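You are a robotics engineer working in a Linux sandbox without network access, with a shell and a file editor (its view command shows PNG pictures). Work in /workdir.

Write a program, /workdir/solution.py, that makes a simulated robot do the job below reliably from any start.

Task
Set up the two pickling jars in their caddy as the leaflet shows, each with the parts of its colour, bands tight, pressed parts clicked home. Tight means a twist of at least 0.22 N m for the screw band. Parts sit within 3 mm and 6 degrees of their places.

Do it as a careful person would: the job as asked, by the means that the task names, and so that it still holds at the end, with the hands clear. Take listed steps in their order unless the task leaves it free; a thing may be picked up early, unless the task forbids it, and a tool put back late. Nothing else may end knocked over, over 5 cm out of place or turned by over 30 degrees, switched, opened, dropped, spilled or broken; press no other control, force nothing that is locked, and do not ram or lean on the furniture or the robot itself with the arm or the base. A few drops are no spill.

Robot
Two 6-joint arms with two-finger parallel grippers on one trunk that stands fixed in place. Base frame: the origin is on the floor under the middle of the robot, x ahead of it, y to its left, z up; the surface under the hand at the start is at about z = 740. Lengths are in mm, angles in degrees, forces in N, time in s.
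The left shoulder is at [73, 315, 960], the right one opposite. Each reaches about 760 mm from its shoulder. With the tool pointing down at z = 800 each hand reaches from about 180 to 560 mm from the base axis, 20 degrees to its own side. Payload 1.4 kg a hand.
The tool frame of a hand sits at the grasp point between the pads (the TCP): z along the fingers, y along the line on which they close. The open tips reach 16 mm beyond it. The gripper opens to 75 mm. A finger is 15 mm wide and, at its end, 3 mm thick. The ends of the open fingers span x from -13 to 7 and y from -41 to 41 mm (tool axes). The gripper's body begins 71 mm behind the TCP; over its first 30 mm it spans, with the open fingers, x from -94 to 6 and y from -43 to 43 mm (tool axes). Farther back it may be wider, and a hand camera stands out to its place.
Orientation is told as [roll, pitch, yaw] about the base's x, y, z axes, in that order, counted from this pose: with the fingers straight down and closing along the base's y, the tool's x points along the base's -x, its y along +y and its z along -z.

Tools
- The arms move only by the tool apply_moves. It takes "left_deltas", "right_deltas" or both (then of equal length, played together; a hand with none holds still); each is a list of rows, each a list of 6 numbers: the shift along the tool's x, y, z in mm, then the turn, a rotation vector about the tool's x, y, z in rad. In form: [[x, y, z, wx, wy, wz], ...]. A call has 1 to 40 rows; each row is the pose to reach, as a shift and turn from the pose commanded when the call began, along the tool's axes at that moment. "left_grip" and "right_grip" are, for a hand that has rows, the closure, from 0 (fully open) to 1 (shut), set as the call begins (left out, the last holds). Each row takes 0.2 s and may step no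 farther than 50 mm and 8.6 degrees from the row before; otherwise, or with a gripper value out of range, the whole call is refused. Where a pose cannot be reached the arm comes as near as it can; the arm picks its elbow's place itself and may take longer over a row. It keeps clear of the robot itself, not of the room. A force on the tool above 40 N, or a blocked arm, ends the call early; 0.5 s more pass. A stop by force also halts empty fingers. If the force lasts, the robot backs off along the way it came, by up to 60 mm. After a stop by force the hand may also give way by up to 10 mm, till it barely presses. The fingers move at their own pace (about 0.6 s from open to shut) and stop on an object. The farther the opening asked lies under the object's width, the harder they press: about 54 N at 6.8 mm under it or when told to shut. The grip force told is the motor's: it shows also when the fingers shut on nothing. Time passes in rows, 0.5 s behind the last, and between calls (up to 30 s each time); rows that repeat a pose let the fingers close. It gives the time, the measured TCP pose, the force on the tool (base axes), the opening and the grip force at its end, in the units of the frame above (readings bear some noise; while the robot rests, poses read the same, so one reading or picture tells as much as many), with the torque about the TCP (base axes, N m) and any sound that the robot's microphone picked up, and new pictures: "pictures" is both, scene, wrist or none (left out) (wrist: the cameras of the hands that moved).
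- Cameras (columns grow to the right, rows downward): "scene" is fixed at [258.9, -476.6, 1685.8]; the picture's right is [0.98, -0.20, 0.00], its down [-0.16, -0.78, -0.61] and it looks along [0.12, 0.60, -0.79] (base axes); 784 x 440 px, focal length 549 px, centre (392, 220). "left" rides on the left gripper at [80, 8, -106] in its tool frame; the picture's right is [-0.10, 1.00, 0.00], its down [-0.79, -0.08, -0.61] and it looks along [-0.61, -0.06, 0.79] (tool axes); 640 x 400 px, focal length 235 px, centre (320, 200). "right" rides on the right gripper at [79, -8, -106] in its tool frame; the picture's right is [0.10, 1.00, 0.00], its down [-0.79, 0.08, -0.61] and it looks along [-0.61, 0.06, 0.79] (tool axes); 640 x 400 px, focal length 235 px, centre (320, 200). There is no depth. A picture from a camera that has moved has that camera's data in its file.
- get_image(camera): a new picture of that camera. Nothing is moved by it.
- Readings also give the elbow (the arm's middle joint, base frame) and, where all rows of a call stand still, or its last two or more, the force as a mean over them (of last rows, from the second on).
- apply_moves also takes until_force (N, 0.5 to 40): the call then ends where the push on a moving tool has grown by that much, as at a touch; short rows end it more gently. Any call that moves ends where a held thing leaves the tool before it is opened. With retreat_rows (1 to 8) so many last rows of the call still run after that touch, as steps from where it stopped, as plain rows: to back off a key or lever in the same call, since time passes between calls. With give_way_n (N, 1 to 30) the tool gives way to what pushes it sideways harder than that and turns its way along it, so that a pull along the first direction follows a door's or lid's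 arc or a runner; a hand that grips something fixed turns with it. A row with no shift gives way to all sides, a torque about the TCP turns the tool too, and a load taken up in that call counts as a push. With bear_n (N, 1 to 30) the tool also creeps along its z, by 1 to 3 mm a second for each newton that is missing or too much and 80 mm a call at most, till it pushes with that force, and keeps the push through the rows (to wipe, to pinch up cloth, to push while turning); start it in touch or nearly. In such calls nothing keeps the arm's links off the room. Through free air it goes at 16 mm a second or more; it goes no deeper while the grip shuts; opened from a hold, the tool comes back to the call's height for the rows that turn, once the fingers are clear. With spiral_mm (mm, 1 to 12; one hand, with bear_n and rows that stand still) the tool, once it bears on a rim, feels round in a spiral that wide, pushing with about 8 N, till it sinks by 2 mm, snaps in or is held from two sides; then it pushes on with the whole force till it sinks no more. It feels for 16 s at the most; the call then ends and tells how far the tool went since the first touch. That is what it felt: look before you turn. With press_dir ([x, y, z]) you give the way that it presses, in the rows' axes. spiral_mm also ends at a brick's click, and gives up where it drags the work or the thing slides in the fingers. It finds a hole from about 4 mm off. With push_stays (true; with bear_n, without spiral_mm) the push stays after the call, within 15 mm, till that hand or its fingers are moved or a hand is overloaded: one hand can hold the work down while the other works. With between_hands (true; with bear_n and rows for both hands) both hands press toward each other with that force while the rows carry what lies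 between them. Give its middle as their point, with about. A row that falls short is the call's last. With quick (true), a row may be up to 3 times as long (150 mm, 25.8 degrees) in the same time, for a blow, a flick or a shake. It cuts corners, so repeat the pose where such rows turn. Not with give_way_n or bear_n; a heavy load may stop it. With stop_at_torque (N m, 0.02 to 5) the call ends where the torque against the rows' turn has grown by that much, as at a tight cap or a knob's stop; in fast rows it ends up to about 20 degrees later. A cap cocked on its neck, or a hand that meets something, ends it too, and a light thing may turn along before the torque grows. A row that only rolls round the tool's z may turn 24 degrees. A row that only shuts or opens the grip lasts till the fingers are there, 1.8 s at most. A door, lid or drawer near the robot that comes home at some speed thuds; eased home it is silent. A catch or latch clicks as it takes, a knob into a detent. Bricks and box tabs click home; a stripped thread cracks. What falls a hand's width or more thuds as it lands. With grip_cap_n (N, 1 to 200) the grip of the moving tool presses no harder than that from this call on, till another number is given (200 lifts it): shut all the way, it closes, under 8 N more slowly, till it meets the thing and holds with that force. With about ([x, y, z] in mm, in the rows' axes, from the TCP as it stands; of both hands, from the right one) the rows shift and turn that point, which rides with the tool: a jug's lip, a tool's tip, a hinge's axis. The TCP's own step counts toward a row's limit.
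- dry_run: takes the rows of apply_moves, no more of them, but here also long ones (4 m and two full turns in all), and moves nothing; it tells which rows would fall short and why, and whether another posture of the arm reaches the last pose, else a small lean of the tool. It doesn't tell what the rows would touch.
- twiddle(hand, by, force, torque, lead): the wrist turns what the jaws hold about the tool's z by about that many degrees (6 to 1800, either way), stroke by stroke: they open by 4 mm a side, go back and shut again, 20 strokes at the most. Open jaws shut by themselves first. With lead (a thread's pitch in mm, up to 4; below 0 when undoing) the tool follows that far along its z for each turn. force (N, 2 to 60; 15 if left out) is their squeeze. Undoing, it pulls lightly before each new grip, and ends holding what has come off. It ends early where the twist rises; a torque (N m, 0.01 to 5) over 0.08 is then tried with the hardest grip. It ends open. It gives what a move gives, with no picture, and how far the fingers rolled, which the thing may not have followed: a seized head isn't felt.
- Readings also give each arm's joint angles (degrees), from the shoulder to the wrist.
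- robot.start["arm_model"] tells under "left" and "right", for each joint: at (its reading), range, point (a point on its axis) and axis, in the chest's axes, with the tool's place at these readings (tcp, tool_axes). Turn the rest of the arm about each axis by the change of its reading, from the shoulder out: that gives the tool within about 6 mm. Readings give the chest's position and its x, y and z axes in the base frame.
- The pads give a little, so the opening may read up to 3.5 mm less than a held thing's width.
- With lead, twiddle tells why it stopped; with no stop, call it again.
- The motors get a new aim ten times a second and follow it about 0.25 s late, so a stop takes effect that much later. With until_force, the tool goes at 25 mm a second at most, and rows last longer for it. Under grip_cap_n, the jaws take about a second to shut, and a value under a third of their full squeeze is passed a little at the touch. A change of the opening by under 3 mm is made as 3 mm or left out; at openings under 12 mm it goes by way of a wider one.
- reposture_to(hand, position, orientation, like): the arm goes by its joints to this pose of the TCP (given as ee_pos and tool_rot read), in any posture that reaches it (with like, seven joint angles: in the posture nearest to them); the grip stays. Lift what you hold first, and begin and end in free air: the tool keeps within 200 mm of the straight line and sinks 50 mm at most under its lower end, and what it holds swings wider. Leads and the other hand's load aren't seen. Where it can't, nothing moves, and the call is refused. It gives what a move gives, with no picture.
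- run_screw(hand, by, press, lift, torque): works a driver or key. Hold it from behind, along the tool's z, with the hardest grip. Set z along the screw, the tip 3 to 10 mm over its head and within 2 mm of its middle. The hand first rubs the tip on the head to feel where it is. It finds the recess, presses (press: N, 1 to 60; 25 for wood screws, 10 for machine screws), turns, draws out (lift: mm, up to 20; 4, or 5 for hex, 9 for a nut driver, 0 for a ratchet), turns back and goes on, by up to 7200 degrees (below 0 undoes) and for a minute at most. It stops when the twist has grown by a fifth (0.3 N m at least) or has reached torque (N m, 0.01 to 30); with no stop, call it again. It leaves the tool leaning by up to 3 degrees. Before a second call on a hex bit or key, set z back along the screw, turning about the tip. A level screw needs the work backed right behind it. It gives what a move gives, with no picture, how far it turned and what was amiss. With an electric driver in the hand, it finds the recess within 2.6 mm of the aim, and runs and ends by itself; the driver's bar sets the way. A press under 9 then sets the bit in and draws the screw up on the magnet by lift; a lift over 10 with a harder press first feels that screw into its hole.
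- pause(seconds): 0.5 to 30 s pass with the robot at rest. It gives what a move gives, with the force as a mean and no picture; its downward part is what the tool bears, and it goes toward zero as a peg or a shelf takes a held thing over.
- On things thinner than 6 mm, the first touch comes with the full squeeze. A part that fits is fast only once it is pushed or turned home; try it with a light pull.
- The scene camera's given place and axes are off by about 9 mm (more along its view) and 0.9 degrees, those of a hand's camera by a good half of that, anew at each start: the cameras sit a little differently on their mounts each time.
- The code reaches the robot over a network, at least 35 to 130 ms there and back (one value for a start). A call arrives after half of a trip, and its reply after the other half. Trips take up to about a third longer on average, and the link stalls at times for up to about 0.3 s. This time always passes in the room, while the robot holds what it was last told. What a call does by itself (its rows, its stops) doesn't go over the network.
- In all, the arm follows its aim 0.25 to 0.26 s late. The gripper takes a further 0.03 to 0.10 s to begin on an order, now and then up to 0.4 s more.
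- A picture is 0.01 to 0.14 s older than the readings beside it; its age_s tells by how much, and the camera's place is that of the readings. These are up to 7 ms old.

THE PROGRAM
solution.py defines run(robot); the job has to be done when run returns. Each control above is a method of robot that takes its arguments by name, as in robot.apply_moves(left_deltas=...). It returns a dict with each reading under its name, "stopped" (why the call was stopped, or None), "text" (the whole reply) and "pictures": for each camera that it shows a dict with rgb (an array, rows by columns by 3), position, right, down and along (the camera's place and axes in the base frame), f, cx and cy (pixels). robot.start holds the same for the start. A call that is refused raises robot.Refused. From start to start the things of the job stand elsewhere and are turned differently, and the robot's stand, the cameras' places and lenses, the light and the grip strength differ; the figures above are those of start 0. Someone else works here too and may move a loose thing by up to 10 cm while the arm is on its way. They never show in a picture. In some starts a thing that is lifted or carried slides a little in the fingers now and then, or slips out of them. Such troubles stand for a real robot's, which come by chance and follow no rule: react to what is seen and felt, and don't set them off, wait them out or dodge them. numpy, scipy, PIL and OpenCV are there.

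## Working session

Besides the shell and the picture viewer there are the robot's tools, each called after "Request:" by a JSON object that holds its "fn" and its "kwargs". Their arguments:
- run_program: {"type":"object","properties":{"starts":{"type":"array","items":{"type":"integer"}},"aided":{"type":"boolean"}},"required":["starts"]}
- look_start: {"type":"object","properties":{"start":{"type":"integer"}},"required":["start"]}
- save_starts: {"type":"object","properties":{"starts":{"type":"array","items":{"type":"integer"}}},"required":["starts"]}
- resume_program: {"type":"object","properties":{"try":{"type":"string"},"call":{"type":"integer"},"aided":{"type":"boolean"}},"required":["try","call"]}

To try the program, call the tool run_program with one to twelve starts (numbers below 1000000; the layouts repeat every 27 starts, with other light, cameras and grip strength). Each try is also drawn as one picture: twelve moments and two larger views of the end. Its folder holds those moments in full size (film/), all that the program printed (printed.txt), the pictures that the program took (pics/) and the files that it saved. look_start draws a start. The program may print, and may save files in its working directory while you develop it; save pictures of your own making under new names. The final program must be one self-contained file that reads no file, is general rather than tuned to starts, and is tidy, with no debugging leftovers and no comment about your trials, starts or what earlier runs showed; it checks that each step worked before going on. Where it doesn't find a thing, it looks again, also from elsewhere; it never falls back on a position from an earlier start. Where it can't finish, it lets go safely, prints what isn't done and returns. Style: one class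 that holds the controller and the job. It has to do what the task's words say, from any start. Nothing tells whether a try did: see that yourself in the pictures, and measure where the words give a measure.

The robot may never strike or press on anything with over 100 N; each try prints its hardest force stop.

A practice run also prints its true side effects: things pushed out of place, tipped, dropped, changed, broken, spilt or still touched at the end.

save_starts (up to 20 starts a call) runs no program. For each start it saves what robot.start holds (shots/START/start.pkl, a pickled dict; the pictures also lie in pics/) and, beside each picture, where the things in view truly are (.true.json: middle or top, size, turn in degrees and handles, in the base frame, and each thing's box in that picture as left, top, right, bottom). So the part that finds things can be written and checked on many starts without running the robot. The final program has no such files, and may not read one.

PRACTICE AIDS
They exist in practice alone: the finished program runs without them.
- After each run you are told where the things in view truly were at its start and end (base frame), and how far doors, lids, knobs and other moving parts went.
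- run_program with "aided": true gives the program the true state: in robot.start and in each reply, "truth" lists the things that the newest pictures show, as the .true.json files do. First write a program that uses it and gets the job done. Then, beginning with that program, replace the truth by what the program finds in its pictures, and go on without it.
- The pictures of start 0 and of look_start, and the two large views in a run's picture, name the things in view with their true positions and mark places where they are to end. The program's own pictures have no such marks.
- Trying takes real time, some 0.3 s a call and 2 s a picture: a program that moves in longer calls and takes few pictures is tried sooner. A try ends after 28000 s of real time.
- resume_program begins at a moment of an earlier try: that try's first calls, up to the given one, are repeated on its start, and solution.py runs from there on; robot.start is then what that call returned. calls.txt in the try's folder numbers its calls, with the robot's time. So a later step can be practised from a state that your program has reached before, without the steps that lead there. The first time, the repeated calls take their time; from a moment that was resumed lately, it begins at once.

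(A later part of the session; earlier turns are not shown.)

Request:
{"fn": "run_program", "kwargs": {"starts": [137,138,139,140,141,142,143,144,199,160,153,146]}}

```text
start 137: the program ran to its end; ended at 1450 s after 921 calls; force stops 0; side effects: none; picture: runs/054_start137/film.png
truly, at the start (base frame, mm): jar caddy middle [463.0, 207.0, 757.0], turned -99.0 degrees; cabbage jar middle [421.0, 447.0, 791.0], turned -80.0 degrees; pickle weight middle [362.0, 2.0, 754.0], turned -130.0 degrees; purple jar lid middle [412.0, 571.0, 749.0], turned -94.0 degrees; float bell middle [351.0, 300.0, 755.0], turned -178.0 degrees; carrot jar middle [415.0, -209.0, 791.0], turned -11.0 degrees; pickle weight middle [484.0, -35.0, 754.0], turned 10.0 degrees; orange jar lid middle [283.0, -63.0, 749.0], turned 29.0 degrees; float bell middle [319.0, -166.0, 755.0], turned -76.0 degrees; wooden tamper middle [277.0, 221.0, 803.0], turned -127.0 degrees; screw band middle [291.0, 461.0, 747.0], turned -133.0 degrees; purple grommet middle [292.0, 587.0, 748.0], turned -18.0 degrees; purple airlock middle [516.0, 410.0, 756.0], turned 39.0 degrees; purple dust cap middle [645.0, 543.0, 747.0], turned -110.0 degrees; screw band middle [371.0, -98.0, 747.0], turned 5.0 degrees; orange grommet middle [545.0, -22.0, 748.0], turned 89.0 degrees
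truly, at the end (base frame, mm): jar caddy middle [463.0, 207.0, 757.0], turned -99.0 degrees; cabbage jar middle [472.0, 274.0, 801.0], turned -99.0 degrees; pickle weight middle [472.0, 273.0, 837.0], turned -93.0 degrees; purple jar lid middle [472.0, 275.0, 856.0], turned -134.0 degrees; float bell middle [472.0, 274.0, 901.0], turned -179.0 degrees; carrot jar middle [452.0, 140.0, 801.0], turned -99.0 degrees; pickle weight middle [451.0, 139.0, 837.0], turned 32.0 degrees; orange jar lid middle [451.0, 139.0, 856.0], turned 63.0 degrees; float bell middle [452.0, 140.0, 901.0], turned -44.0 degrees; wooden tamper middle [463.0, 207.0, 802.0], turned -76.0 degrees; screw band middle [472.0, 274.0, 849.0], turned 78.0 degrees; purple grommet middle [472.0, 275.0, 866.0], turned -77.0 degrees; purple airlock middle [472.0, 275.0, 890.0], turned -109.0 degrees; purple dust cap middle [472.0, 275.0, 916.0], turned -136.0 degrees; screw band middle [452.0, 140.0, 849.0], turned -84.0 degrees; orange grommet middle [451.0, 139.0, 866.0], turned 88.0 degrees
orange jar: it isn't seen where it was
Both jars are set up.

start 138: the program ran to its end; ended at 1591 s after 991 calls; force stops 0; side effects: none; picture: runs/054_start138/film.png
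truly, at the start (base frame, mm): jar caddy middle [555.0, -200.0, 757.0], turned -90.0 degrees; cabbage jar middle [496.0, 116.0, 791.0], turned 149.0 degrees; pickle weight middle [557.0, 5.0, 754.0], turned 159.0 degrees; purple jar lid middle [488.0, 230.0, 749.0], turned -119.0 degrees; float bell middle [432.0, -79.0, 755.0], turned -91.0 degrees; carrot jar middle [620.0, -420.0, 791.0], turned -74.0 degrees; pickle weight middle [398.0, -507.0, 754.0], turned -116.0 degrees; orange jar lid middle [413.0, -356.0, 749.0], turned -177.0 degrees; float bell middle [643.0, -203.0, 755.0], turned -13.0 degrees; wooden tamper middle [389.0, -171.0, 803.0], turned -106.0 degrees; screw band middle [591.0, 196.0, 747.0], turned 9.0 degrees; purple grommet middle [696.0, -164.0, 748.0], turned 91.0 degrees; purple airlock middle [571.0, 300.0, 756.0], turned 170.0 degrees; purple dust cap middle [738.0, 175.0, 747.0], turned -50.0 degrees; screw band middle [504.0, -618.0, 747.0], turned 43.0 degrees; orange grommet middle [389.0, -270.0, 748.0], turned -15.0 degrees
truly, at the end (base frame, mm): jar caddy middle [555.0, -200.0, 757.0], turned -90.0 degrees; cabbage jar middle [554.0, -131.0, 801.0], turned -90.0 degrees; pickle weight middle [554.0, -131.0, 837.0], turned 144.0 degrees; purple jar lid middle [554.0, -131.0, 856.0], turned -151.0 degrees; float bell middle [554.0, -130.0, 901.0], turned -95.0 degrees; carrot jar middle [555.0, -268.0, 801.0], turned -91.0 degrees; pickle weight middle [557.0, -267.0, 837.0], turned -87.0 degrees; orange jar lid middle [555.0, -267.0, 856.0], turned -179.0 degrees; float bell middle [555.0, -267.0, 901.0], turned 1.0 degrees; wooden tamper middle [554.0, -200.0, 802.0], turned -134.0 degrees; screw band middle [554.0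, -131.0, 849.0], turned -131.0 degrees; purple grommet middle [554.0, -131.0, 866.0], turned 76.0 degrees; purple airlock middle [554.0, -131.0, 890.0], turned 163.0 degrees; purple dust cap middle [554.0, -131.0, 916.0], turned -86.0 degrees; screw band middle [555.0, -268.0, 849.0], turned -7.0 degrees; orange grommet middle [555.0, -267.0, 866.0], turned -9.0 degrees
Both jars are set up.

start 139: the program ran to its end; ended at 1409 s after 844 calls; force stops 0; side effects: none; picture: runs/054_start139/film.png
truly, at the start (base frame, mm): jar caddy middle [453.0, 7.0, 757.0], turned -83.0 degrees; cabbage jar middle [355.0, 259.0, 791.0], turned 149.0 degrees; pickle weight middle [321.0, -4.0, 754.0], turned 94.0 degrees; purple jar lid middle [553.0, 196.0, 749.0], turned -24.0 degrees; float bell middle [299.0, 186.0, 755.0], turned -77.0 degrees; carrot jar middle [376.0, -298.0, 791.0], turned -129.0 degrees; pickle weight middle [266.0, -205.0, 754.0], turned 3.0 degrees; orange jar lid middle [326.0, 116.0, 749.0], turned 11.0 degrees; float bell middle [577.0, -394.0, 755.0], turned -55.0 degrees; wooden tamper middle [312.0, -113.0, 803.0], turned -87.0 degrees; screw band middle [406.0, 391.0, 747.0], turned -64.0 degrees; purple grommet middle [351.0, 49.0, 748.0], turned -143.0 degrees; purple airlock middle [491.0, 396.0, 756.0], turned -114.0 degrees; purple dust cap middle [259.0, 262.0, 747.0], turned 136.0 degrees; screw band middle [271.0, -400.0, 747.0], turned -84.0 degrees; orange grommet middle [357.0, -174.0, 748.0], turned -166.0 degrees
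truly, at the end (base frame, mm): jar caddy middle [453.0, 7.0, 757.0], turned -83.0 degrees; cabbage jar middle [444.0, 74.0, 801.0], turned -85.0 degrees; purple jar lid middle [443.0, 74.0, 856.0], turned -35.0 degrees; float bell middle [442.0, 74.0, 901.0], turned -41.0 degrees; carrot jar middle [461.0, -61.0, 801.0], turned -85.0 degrees; pickle weight middle [460.0, -61.0, 837.0], turned 38.0 degrees; orange jar lid middle [461.0, -61.0, 856.0], turned -29.0 degrees; float bell middle [461.0, -61.0, 901.0], turned -17.0 degrees; wooden tamper middle [452.0, 7.0, 802.0], turned -125.0 degrees; screw band middle [444.0, 74.0, 849.0], turned 162.0 degrees; purple grommet middle [443.0, 74.0, 866.0], turned -151.0 degrees; purple airlock middle [443.0, 74.0, 890.0], turned 135.0 degrees; purple dust cap middle [443.0, 74.0, 916.0], turned 37.0 degrees; screw band middle [461.0, -61.0, 849.0], turned -84.0 degrees; orange grommet middle [461.0, -61.0, 866.0], turned -168.0 degrees; orange airlock middle [461.0, -61.0, 890.0], turned -129.0 degrees
purple grommet: things stand otherwise than planned
purple grommet: stopped in row 5 (left hand): the held thing left the tool; the commanded pose is now the measured one
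purple grommet: stopped in row 8 (left hand): the held thing left the tool; the commanded pose is now the measured one
Both jars are set up.

start 140: the program ran to its end; ended at 1286 s after 774 calls; force stops 0; side effects: none; picture: runs/054_start140/film.png
truly, at the start (base frame, mm): jar caddy middle [444.0, -77.0, 757.0], turned -95.0 degrees; cabbage jar middle [558.0, 114.0, 791.0], turned 3.0 degrees; pickle weight middle [296.0, 192.0, 754.0], turned 143.0 degrees; purple jar lid middle [414.0, 118.0, 749.0], turned 88.0 degrees; float bell middle [258.0, 339.0, 755.0], turned -44.0 degrees; carrot jar middle [311.0, -285.0, 791.0], turned -4.0 degrees; pickle weight middle [554.0, 30.0, 754.0], turned -107.0 degrees; orange jar lid middle [639.0, -397.0, 749.0], turned 123.0 degrees; float bell middle [388.0, -430.0, 755.0], turned -29.0 degrees; wooden tamper middle [290.0, -123.0, 803.0], turned -82.0 degrees; screw band middle [660.0, 235.0, 747.0], turned 97.0 degrees; purple grommet middle [256.0, 266.0, 748.0], turned -81.0 degrees; purple airlock middle [424.0, 231.0, 756.0], turned 75.0 degrees; purple dust cap middle [343.0, 285.0, 747.0], turned -61.0 degrees; screw band middle [443.0, -280.0, 747.0], turned -93.0 degrees; orange grommet middle [443.0, -347.0, 748.0], turned -46.0 degrees
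truly, at the end (base frame, mm): jar caddy middle [444.0, -77.0, 757.0], turned -95.0 degrees; cabbage jar middle [450.0, -9.0, 801.0], turned -97.0 degrees; purple jar lid middle [449.0, -9.0, 856.0], turned 79.0 degrees; float bell middle [449.0, -9.0, 901.0], turned -171.0 degrees; carrot jar middle [438.0, -145.0, 801.0], turned -97.0 degrees; pickle weight middle [440.0, -146.0, 837.0], turned -113.0 degrees; orange jar lid middle [438.0, -145.0, 856.0], turned 161.0 degrees; float bell middle [437.0, -146.0, 901.0], turned 5.0 degrees; wooden tamper middle [443.0, -77.0, 802.0], turned -131.0 degrees; screw band middle [450.0, -9.0, 849.0], turned -34.0 degrees; purple grommet middle [449.0, -9.0, 866.0], turned 166.0 degrees; purple airlock middle [449.0, -9.0, 890.0], turned 142.0 degrees; purple dust cap middle [449.0, -9.0, 916.0], turned -98.0 degrees; screw band middle [438.0, -145.0, 849.0], turned 166.0 degrees; orange grommet middle [438.0, -145.0, 866.0], turned -23.0 degrees; orange airlock middle [438.0, -145.0, 890.0], turned 164.0 degrees
Both jars are set up.

start 141: the program ran to its end; ended at 1528 s after 922 calls; force stops 0; side effects: none; picture: runs/054_start141/film.png
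truly, at the start (base frame, mm): jar caddy middle [552.0, -206.0, 757.0], turned 118.0 degrees; cabbage jar middle [608.0, 4.0, 791.0], turned 102.0 degrees; pickle weight middle [446.0, -27.0, 754.0], turned -85.0 degrees; purple jar lid middle [371.0, 17.0, 749.0], turned 172.0 degrees; float bell middle [329.0, 98.0, 755.0], turned -151.0 degrees; carrot jar middle [468.0, -406.0, 791.0], turned 73.0 degrees; pickle weight middle [371.0, -126.0, 754.0], turned 157.0 degrees; orange jar lid middle [375.0, -502.0, 749.0], turned 160.0 degrees; float bell middle [290.0, -360.0, 755.0], turned 150.0 degrees; wooden tamper middle [355.0, -199.0, 803.0], turned -90.0 degrees; screw band middle [650.0, 99.0, 747.0], turned -8.0 degrees; purple grommet middle [362.0, 195.0, 748.0], turned 53.0 degrees; purple airlock middle [456.0, 115.0, 756.0], turned 161.0 degrees; purple dust cap middle [526.0, 206.0, 747.0], turned 111.0 degrees; screw band middle [360.0, -333.0, 747.0], turned -169.0 degrees; orange grommet middle [344.0, -408.0, 748.0], turned 100.0 degrees
truly, at the end (base frame, mm): jar caddy middle [552.0, -206.0, 757.0], turned 118.0 degrees; cabbage jar middle [584.0, -266.0, 801.0], turned 116.0 degrees; pickle weight middle [518.0, -146.0, 837.0], turned -101.0 degrees; purple jar lid middle [583.0, -266.0, 856.0], turned 122.0 degrees; float bell middle [518.0, -145.0, 901.0], turned 162.0 degrees; carrot jar middle [519.0, -146.0, 801.0], turned 118.0 degrees; pickle weight middle [584.0, -266.0, 837.0], turned 93.0 degrees; orange jar lid middle [519.0, -145.0, 856.0], turned -154.0 degrees; float bell middle [582.0, -266.0, 901.0], turned -127.0 degrees; wooden tamper middle [551.0, -207.0, 802.0], turned -77.0 degrees; screw band middle [519.0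, -146.0, 849.0], turned -115.0 degrees; purple grommet middle [583.0, -266.0, 866.0], turned -16.0 degrees; purple airlock middle [583.0, -266.0, 890.0], turned 179.0 degrees; purple dust cap middle [583.0, -266.0, 916.0], turned 60.0 degrees; screw band middle [584.0, -266.0, 849.0], turned 108.0 degrees; orange grommet middle [519.0, -145.0, 866.0], turned 139.0 degrees
orange jar: things stand otherwise than planned
Both jars are set up.

start 142: the program ran to its end; ended at 1422 s after 869 calls; force stops 0; side effects: none; picture: runs/054_start142/film.png
truly, at the start (base frame, mm): jar caddy middle [435.0, -173.0, 757.0], turned 92.0 degrees; cabbage jar middle [572.0, 184.0, 791.0], turned -51.0 degrees; pickle weight middle [582.0, -59.0, 754.0], turned -40.0 degrees; purple jar lid middle [673.0, 79.0, 749.0], turned -39.0 degrees; float bell middle [315.0, 113.0, 755.0], turned -176.0 degrees; carrot jar middle [570.0, -408.0, 791.0], turned -179.0 degrees; pickle weight middle [386.0, 7.0, 754.0], turned -12.0 degrees; orange jar lid middle [419.0, -374.0, 749.0], turned -178.0 degrees; float bell middle [504.0, -368.0, 755.0], turned -173.0 degrees; wooden tamper middle [320.0, -331.0, 803.0], turned -67.0 degrees; screw band middle [271.0, -208.0, 747.0], turned -110.0 degrees; purple grommet middle [516.0, 28.0, 748.0], turned 13.0 degrees; purple airlock middle [573.0, -306.0, 756.0], turned -162.0 degrees; purple dust cap middle [315.0, -86.0, 747.0], turned -144.0 degrees; screw band middle [437.0, -590.0, 747.0], turned -130.0 degrees; orange grommet middle [260.0, -346.0, 748.0], turned 75.0 degrees
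truly, at the end (base frame, mm): jar caddy middle [435.0, -173.0, 757.0], turned 92.0 degrees; cabbage jar middle [438.0, -242.0, 801.0], turned 92.0 degrees; pickle weight middle [438.0, -242.0, 837.0], turned -82.0 degrees; purple jar lid middle [438.0, -242.0, 856.0], turned -112.0 degrees; float bell middle [432.0, -106.0, 901.0], turned 155.0 degrees; carrot jar middle [433.0, -105.0, 801.0], turned 90.0 degrees; pickle weight middle [434.0, -104.0, 837.0], turned -27.0 degrees; orange jar lid middle [432.0, -105.0, 856.0], turned -163.0 degrees; float bell middle [437.0, -241.0, 901.0], turned -151.0 degrees; wooden tamper middle [436.0, -172.0, 802.0], turned -50.0 degrees; screw band middle [433.0, -105.0, 849.0], turned 128.0 degrees; purple grommet middle [438.0, -242.0, 866.0], turned 21.0 degrees; purple airlock middle [438.0, -242.0, 890.0], turned 108.0 degrees; purple dust cap middle [438.0, -242.0, 916.0], turned 176.0 degrees; screw band middle [438.0, -242.0, 849.0], turned -176.0 degrees; orange grommet middle [432.0, -105.0, 866.0], turned -127.0 degrees
purple airlock: stopped in row 13 (left hand): the arm was blocked; the commanded pose is now the measured one
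Both jars are set up.

start 143: the program ran to its end; ended at 1335 s after 833 calls; force stops 0; side effects: none; picture: runs/054_start143/film.png
truly, at the start (base frame, mm): jar caddy middle [497.0, 253.0, 757.0], turned -89.0 degrees; cabbage jar middle [399.0, 551.0, 791.0], turned -13.0 degrees; pickle weight middle [327.0, 55.0, 754.0], turned -13.0 degrees; purple jar lid middle [395.0, 294.0, 749.0], turned -99.0 degrees; float bell middle [422.0, 432.0, 755.0], turned -59.0 degrees; carrot jar middle [624.0, 220.0, 791.0], turned -15.0 degrees; pickle weight middle [399.0, -37.0, 754.0], turned -51.0 degrees; orange jar lid middle [345.0, -144.0, 749.0], turned 103.0 degrees; float bell middle [631.0, 105.0, 755.0], turned 127.0 degrees; wooden tamper middle [336.0, 209.0, 803.0], turned -67.0 degrees; screw band middle [673.0, 569.0, 747.0], turned -65.0 degrees; purple grommet middle [378.0, 444.0, 748.0], turned -72.0 degrees; purple airlock middle [509.0, 438.0, 756.0], turned 77.0 degrees; purple dust cap middle [362.0, 646.0, 747.0], turned 134.0 degrees; screw band middle [451.0, 46.0, 747.0], turned -144.0 degrees; orange grommet middle [683.0, -55.0, 748.0], turned -75.0 degrees
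truly, at the end (base frame, mm): jar caddy middle [497.0, 253.0, 757.0], turned -89.0 degrees; cabbage jar middle [496.0, 320.0, 801.0], turned -90.0 degrees; pickle weight middle [497.0, 319.0, 837.0], turned 32.0 degrees; purple jar lid middle [495.0, 320.0, 856.0], turned -113.0 degrees; float bell middle [495.0, 320.0, 901.0], turned -76.0 degrees; carrot jar middle [497.0, 184.0, 801.0], turned -91.0 degrees; pickle weight middle [498.0, 184.0, 837.0], turned -22.0 degrees; orange jar lid middle [498.0, 184.0, 856.0], turned 158.0 degrees; float bell middle [497.0, 184.0, 901.0], turned 113.0 degrees; wooden tamper middle [496.0, 253.0, 802.0], turned -51.0 degrees; screw band middle [496.0, 320.0, 849.0], turned 162.0 degrees; purple grommet middle [495.0, 320.0, 866.0], turned -62.0 degrees; purple airlock middle [495.0, 320.0, 890.0], turned 170.0 degrees; purple dust cap middle [495.0, 320.0, 916.0], turned 87.0 degrees; screw band middle [497.0, 184.0, 849.0], turned 121.0 degrees; orange grommet middle [498.0, 184.0, 866.0], turned -56.0 degrees
orange grommet: things stand otherwise than planned
orange grommet: it doesn't go home
Both jars are set up.

start 144: the program ran to its end; ended at 1356 s after 784 calls; force stops 0; side effects: none; picture: runs/054_start144/film.png
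truly, at the start (base frame, mm): jar caddy middle [448.0, -148.0, 757.0], turned -95.0 degrees; cabbage jar middle [281.0, 238.0, 791.0], turned 115.0 degrees; pickle weight middle [637.0, 107.0, 754.0], turned 143.0 degrees; purple jar lid middle [509.0, 53.0, 749.0], turned -136.0 degrees; float bell middle [603.0, -26.0, 755.0], turned -93.0 degrees; carrot jar middle [531.0, -344.0, 791.0], turned -109.0 degrees; pickle weight middle [350.0, -484.0, 754.0], turned 133.0 degrees; orange jar lid middle [584.0, -480.0, 749.0], turned 66.0 degrees; float bell middle [424.0, -504.0, 755.0], turned -56.0 degrees; wooden tamper middle [299.0, -268.0, 803.0], turned -119.0 degrees; screw band middle [385.0, 151.0, 747.0], turned -133.0 degrees; purple grommet middle [376.0, 29.0, 748.0], turned 11.0 degrees; purple airlock middle [566.0, -207.0, 756.0], turned 23.0 degrees; purple dust cap middle [305.0, -100.0, 747.0], turned 25.0 degrees; screw band middle [317.0, -619.0, 747.0], turned 140.0 degrees; orange grommet middle [598.0, -335.0, 748.0], turned 112.0 degrees
truly, at the end (base frame, mm): jar caddy middle [448.0, -148.0, 757.0], turned -95.0 degrees; cabbage jar middle [454.0, -80.0, 801.0], turned -97.0 degrees; pickle weight middle [455.0, -80.0, 837.0], turned 118.0 degrees; purple jar lid middle [454.0, -81.0, 856.0], turned -127.0 degrees; float bell middle [455.0, -80.0, 901.0], turned -131.0 degrees; carrot jar middle [442.0, -215.0, 801.0], turned -95.0 degrees; pickle weight middle [441.0, -216.0, 837.0], turned 172.0 degrees; orange jar lid middle [441.0, -215.0, 856.0], turned 89.0 degrees; float bell middle [440.0, -215.0, 901.0], turned -18.0 degrees; wooden tamper middle [447.0, -148.0, 802.0], turned -170.0 degrees; screw band middle [454.0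, -80.0, 849.0], turned 94.0 degrees; purple grommet middle [454.0, -81.0, 866.0], turned 5.0 degrees; purple airlock middle [454.0, -81.0, 890.0], turned 174.0 degrees; purple dust cap middle [454.0, -81.0, 916.0], turned 18.0 degrees; screw band middle [442.0, -215.0, 849.0], turned 101.0 degrees; orange grommet middle [441.0, -215.0, 866.0], turned 124.0 degrees
purple jar: things stand otherwise than planned
Both jars are set up.

start 199: the program ran to its end; ended at 986 s after 539 calls; force stops 0; side effects: none; picture: runs/054_start199/film.png
truly, at the start (base frame, mm): jar caddy middle [367.0, 165.0, 757.0], turned 84.0 degrees; cabbage jar middle [229.0, 442.0, 791.0], turned -147.0 degrees; pickle weight middle [191.0, 309.0, 754.0], turned 48.0 degrees; purple jar lid middle [351.0, 398.0, 749.0], turned -153.0 degrees; float bell middle [505.0, 359.0, 755.0], turned 67.0 degrees; carrot jar middle [335.0, -317.0, 791.0], turned -144.0 degrees; pickle weight middle [322.0, -98.0, 754.0], turned 99.0 degrees; orange jar lid middle [254.0, -225.0, 749.0], turned 95.0 degrees; float bell middle [233.0, 113.0, 755.0], turned 49.0 degrees; wooden tamper middle [250.0, 204.0, 803.0], turned -87.0 degrees; screw band middle [561.0, 478.0, 747.0], turned -68.0 degrees; purple grommet middle [254.0, 260.0, 748.0], turned 164.0 degrees; purple airlock middle [404.0, 590.0, 756.0], turned -113.0 degrees; purple dust cap middle [353.0, 508.0, 747.0], turned -161.0 degrees; screw band middle [522.0, 50.0, 747.0], turned 129.0 degrees; orange grommet middle [229.0, -125.0, 748.0], turned 91.0 degrees
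truly, at the end (base frame, mm): jar caddy middle [366.0, 164.0, 757.0], turned 84.0 degrees; cabbage jar middle [359.0, 97.0, 801.0], turned 81.0 degrees; pickle weight middle [374.0, 230.0, 837.0], turned 51.0 degrees; purple jar lid middle [359.0, 96.0, 856.0], turned 152.0 degrees; float bell middle [505.0, 359.0, 755.0], turned 67.0 degrees; carrot jar middle [374.0, 232.0, 801.0], turned 81.0 degrees; pickle weight middle [357.0, 97.0, 837.0], turned 103.0 degrees; orange jar lid middle [373.0, 233.0, 856.0], turned 145.0 degrees; float bell middle [233.0, 113.0, 755.0], turned 49.0 degrees; wooden tamper middle [250.0, 204.0, 803.0], turned -87.0 degrees; screw band middle [374.0, 232.0, 849.0], turned -171.0 degrees; purple grommet middle [336.0, 201.0, 783.0], turned 11.0 degrees; purple airlock middle [404.0, 590.0, 756.0], turned -113.0 degrees; purple dust cap middle [353.0, 508.0, 747.0], turned -161.0 degrees; screw band middle [359.0, 97.0, 849.0], turned 23.0 degrees; orange grommet middle [373.0, 233.0, 866.0], turned 174.0 degrees
orange weight: the arm can't get there
orange weight: the arm can't get there
purple grommet: stopped in row 36 (left hand): the held thing left the tool; the commanded pose is now the measured one
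purple grommet: what looks like it is out of reach
purple grommet: what looks like it is out of reach
Not done: purple grommet, purple airlock, orange airlock, orange bell, purple bell, purple cap, orange cap, tamper

start 160: the program ran to its end; ended at 1642 s after 973 calls; force stops 0; side effects: none; picture: runs/054_start160/film.png
truly, at the start (base frame, mm): jar caddy middle [588.0, -54.0, 757.0], turned -95.0 degrees; cabbage jar middle [645.0, 143.0, 791.0], turned -94.0 degrees; pickle weight middle [540.0, 166.0, 754.0], turned 122.0 degrees; purple jar lid middle [429.0, -23.0, 749.0], turned -179.0 degrees; float bell middle [470.0, 117.0, 755.0], turned 136.0 degrees; carrot jar middle [660.0, -254.0, 791.0], turned -175.0 degrees; pickle weight middle [388.0, -412.0, 754.0], turned -150.0 degrees; orange jar lid middle [414.0, -253.0, 749.0], turned -170.0 degrees; float bell middle [548.0, -269.0, 755.0], turned 89.0 degrees; wooden tamper middle [414.0, -109.0, 803.0], turned -122.0 degrees; screw band middle [472.0, 346.0, 747.0], turned 150.0 degrees; purple grommet middle [412.0, 49.0, 748.0], turned 30.0 degrees; purple airlock middle [425.0, 215.0, 756.0], turned -82.0 degrees; purple dust cap middle [727.0, 236.0, 747.0], turned -126.0 degrees; screw band middle [762.0, -394.0, 747.0], turned -127.0 degrees; orange grommet middle [543.0, -399.0, 748.0], turned 10.0 degrees
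truly, at the end (base frame, mm): jar caddy middle [588.0, -54.0, 757.0], turned -95.0 degrees; cabbage jar middle [593.0, 15.0, 801.0], turned -95.0 degrees; pickle weight middle [593.0, 14.0, 837.0], turned 100.0 degrees; purple jar lid middle [592.0, 15.0, 856.0], turned -170.0 degrees; float bell middle [594.0, 15.0, 901.0], turned 132.0 degrees; carrot jar middle [583.0, -121.0, 801.0], turned -95.0 degrees; pickle weight middle [583.0, -120.0, 837.0], turned -110.0 degrees; orange jar lid middle [582.0, -121.0, 856.0], turned -161.0 degrees; float bell middle [583.0, -122.0, 901.0], turned 114.0 degrees; wooden tamper middle [587.0, -53.0, 802.0], turned -156.0 degrees; screw band middle [593.0, 15.0, 849.0], turned 21.0 degrees; purple grommet middle [592.0, 15.0, 866.0], turned 50.0 degrees; purple airlock middle [592.0, 15.0, 890.0], turned 160.0 degrees; purple dust cap middle [592.0, 15.0, 916.0], turned -131.0 degrees; screw band middle [583.0, -121.0, 849.0], turned 94.0 degrees; orange grommet middle [582.0, -121.0, 866.0], turned 49.0 degrees
orange airlock: stopped in row 5 (left hand): the arm was blocked; the commanded pose is now the measured one
Both jars are set up.

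start 153: the program ran to its end; ended at 1435 s after 925 calls; force stops 0; side effects: none; picture: runs/054_start153/film.png
truly, at the start (base frame, mm): jar caddy middle [472.0, -146.0, 757.0], turned -94.0 degrees; cabbage jar middle [629.0, -42.0, 791.0], turned -89.0 degrees; pickle weight middle [318.0, 178.0, 754.0], turned -90.0 degrees; purple jar lid middle [343.0, 1.0, 749.0], turned -135.0 degrees; float bell middle [681.0, 152.0, 755.0], turned -35.0 degrees; carrot jar middle [398.0, -480.0, 791.0], turned -45.0 degrees; pickle weight middle [608.0, -151.0, 754.0], turned 106.0 degrees; orange jar lid middle [333.0, -79.0, 749.0], turned -13.0 degrees; float bell middle [304.0, -441.0, 755.0], turned 151.0 degrees; wooden tamper middle [351.0, -225.0, 803.0], turned -103.0 degrees; screw band middle [479.0, 101.0, 747.0], turned 93.0 degrees; purple grommet middle [566.0, 18.0, 748.0], turned -32.0 degrees; purple airlock middle [400.0, 223.0, 756.0], turned 2.0 degrees; purple dust cap middle [315.0, 91.0, 747.0], turned -48.0 degrees; screw band middle [409.0, -346.0, 747.0], turned 74.0 degrees; orange grommet middle [473.0, -350.0, 748.0], turned 78.0 degrees
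truly, at the end (base frame, mm): jar caddy middle [472.0, -146.0, 757.0], turned -94.0 degrees; cabbage jar middle [477.0, -78.0, 801.0], turned -95.0 degrees; pickle weight middle [477.0, -79.0, 837.0], turned -125.0 degrees; purple jar lid middle [477.0, -78.0, 856.0], turned -155.0 degrees; float bell middle [476.0, -78.0, 901.0], turned -87.0 degrees; carrot jar middle [468.0, -214.0, 801.0], turned -96.0 degrees; pickle weight middle [468.0, -213.0, 837.0], turned 115.0 degrees; orange jar lid middle [467.0, -214.0, 856.0], turned -49.0 degrees; float bell middle [467.0, -214.0, 901.0], turned -155.0 degrees; wooden tamper middle [471.0, -147.0, 802.0], turned -122.0 degrees; screw band middle [477.0, -78.0, 849.0], turned -21.0 degrees; purple grommet middle [477.0, -78.0, 866.0], turned -71.0 degrees; purple airlock middle [477.0, -78.0, 890.0], turned -138.0 degrees; purple dust cap middle [477.0, -78.0, 916.0], turned -84.0 degrees; screw band middle [468.0, -214.0, 849.0], turned 4.0 degrees; orange grommet middle [467.0, -214.0, 866.0], turned 83.0 degrees
purple grommet: it doesn't go home
purple grommet: it doesn't go home
Both jars are set up.

start 146: the program ran to its end; ended at 1451 s after 857 calls; force stops 0; side effects: none; picture: runs/054_start146/film.png
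truly, at the start (base frame, mm): jar caddy middle [499.0, -99.0, 757.0], turned -89.0 degrees; cabbage jar middle [496.0, 341.0, 791.0], turned 179.0 degrees; pickle weight middle [291.0, -181.0, 754.0], turned -5.0 degrees; purple jar lid middle [376.0, 220.0, 749.0], turned -32.0 degrees; float bell middle [480.0, 164.0, 755.0], turned 55.0 degrees; carrot jar middle [507.0, -309.0, 791.0], turned 163.0 degrees; pickle weight middle [442.0, -478.0, 754.0], turned 87.0 degrees; orange jar lid middle [413.0, -273.0, 749.0], turned 28.0 degrees; float bell middle [610.0, -68.0, 755.0], turned 70.0 degrees; wooden tamper middle [394.0, -108.0, 803.0], turned -80.0 degrees; screw band middle [360.0, 31.0, 747.0], turned -71.0 degrees; purple grommet middle [358.0, 143.0, 748.0], turned -100.0 degrees; purple airlock middle [565.0, 87.0, 756.0], turned -107.0 degrees; purple dust cap middle [498.0, 77.0, 747.0], turned 155.0 degrees; screw band middle [369.0, -378.0, 747.0], turned 85.0 degrees; orange grommet middle [615.0, -335.0, 748.0], turned -142.0 degrees
truly, at the end (base frame, mm): jar caddy middle [499.0, -99.0, 757.0], turned -89.0 degrees; cabbage jar middle [498.0, -31.0, 801.0], turned -90.0 degrees; pickle weight middle [498.0, -29.0, 837.0], turned -19.0 degrees; purple jar lid middle [498.0, -30.0, 856.0], turned -70.0 degrees; float bell middle [498.0, -31.0, 901.0], turned 47.0 degrees; carrot jar middle [499.0, -166.0, 801.0], turned -90.0 degrees; pickle weight middle [498.0, -166.0, 837.0], turned 130.0 degrees; orange jar lid middle [498.0, -166.0, 856.0], turned 28.0 degrees; float bell middle [498.0, -166.0, 901.0], turned 76.0 degrees; wooden tamper middle [498.0, -99.0, 802.0], turned -110.0 degrees; screw band middle [498.0, -31.0, 849.0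], turned -179.0 degrees; purple grommet middle [498.0, -30.0, 866.0], turned -113.0 degrees; purple airlock middle [498.0, -30.0, 890.0], turned 134.0 degrees; purple dust cap middle [498.0, -30.0, 916.0], turned 147.0 degrees; screw band middle [499.0, -167.0, 849.0], turned 22.0 degrees; orange grommet middle [498.0, -166.0, 866.0], turned -128.0 degrees
purple grommet: stopped in row 5 (right hand): the held thing left the tool; the commanded pose is now the measured one
Both jars are set up.
```

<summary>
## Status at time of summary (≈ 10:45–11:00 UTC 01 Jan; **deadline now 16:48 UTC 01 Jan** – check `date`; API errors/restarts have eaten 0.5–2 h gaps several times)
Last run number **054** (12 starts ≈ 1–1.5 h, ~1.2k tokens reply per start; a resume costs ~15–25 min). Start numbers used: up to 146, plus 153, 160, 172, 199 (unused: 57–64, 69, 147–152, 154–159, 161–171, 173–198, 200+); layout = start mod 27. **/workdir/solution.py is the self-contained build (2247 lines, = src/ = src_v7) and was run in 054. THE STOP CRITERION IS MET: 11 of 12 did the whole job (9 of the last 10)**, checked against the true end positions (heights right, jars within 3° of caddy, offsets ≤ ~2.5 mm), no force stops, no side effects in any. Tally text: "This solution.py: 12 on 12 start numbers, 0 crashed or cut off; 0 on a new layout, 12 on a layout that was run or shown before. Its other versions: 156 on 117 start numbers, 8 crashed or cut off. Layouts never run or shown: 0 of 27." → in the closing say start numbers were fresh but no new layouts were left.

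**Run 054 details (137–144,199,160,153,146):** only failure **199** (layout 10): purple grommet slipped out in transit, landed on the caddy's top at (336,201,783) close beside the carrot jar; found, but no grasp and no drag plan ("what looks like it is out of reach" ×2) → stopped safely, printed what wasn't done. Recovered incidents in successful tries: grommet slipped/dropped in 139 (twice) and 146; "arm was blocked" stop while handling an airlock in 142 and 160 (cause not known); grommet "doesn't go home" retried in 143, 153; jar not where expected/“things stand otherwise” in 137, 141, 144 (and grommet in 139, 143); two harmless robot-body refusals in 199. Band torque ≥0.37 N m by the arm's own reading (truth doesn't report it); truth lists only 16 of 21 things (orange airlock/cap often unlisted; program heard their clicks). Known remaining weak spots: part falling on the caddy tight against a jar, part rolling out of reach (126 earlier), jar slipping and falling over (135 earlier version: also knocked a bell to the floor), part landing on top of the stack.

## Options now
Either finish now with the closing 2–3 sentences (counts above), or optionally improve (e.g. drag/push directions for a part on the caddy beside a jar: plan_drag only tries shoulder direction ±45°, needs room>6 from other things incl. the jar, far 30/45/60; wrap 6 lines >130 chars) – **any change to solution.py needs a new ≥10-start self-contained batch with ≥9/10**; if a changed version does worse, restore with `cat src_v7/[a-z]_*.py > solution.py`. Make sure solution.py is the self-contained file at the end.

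```bash
cd /workdir; wc -l solution.py; cat src_v7/[a-z]_*.py | cmp - solution.py && echo same; ls; awk 'length>130' solution.py | wc -l
```

```text
2247 solution.py
same
build.sh
dev
pics
runs
shots
solution.py
src
src_v1
src_v2
src_v3
src_v4
src_v5
src_v6
src_v7
start0
v
6
```

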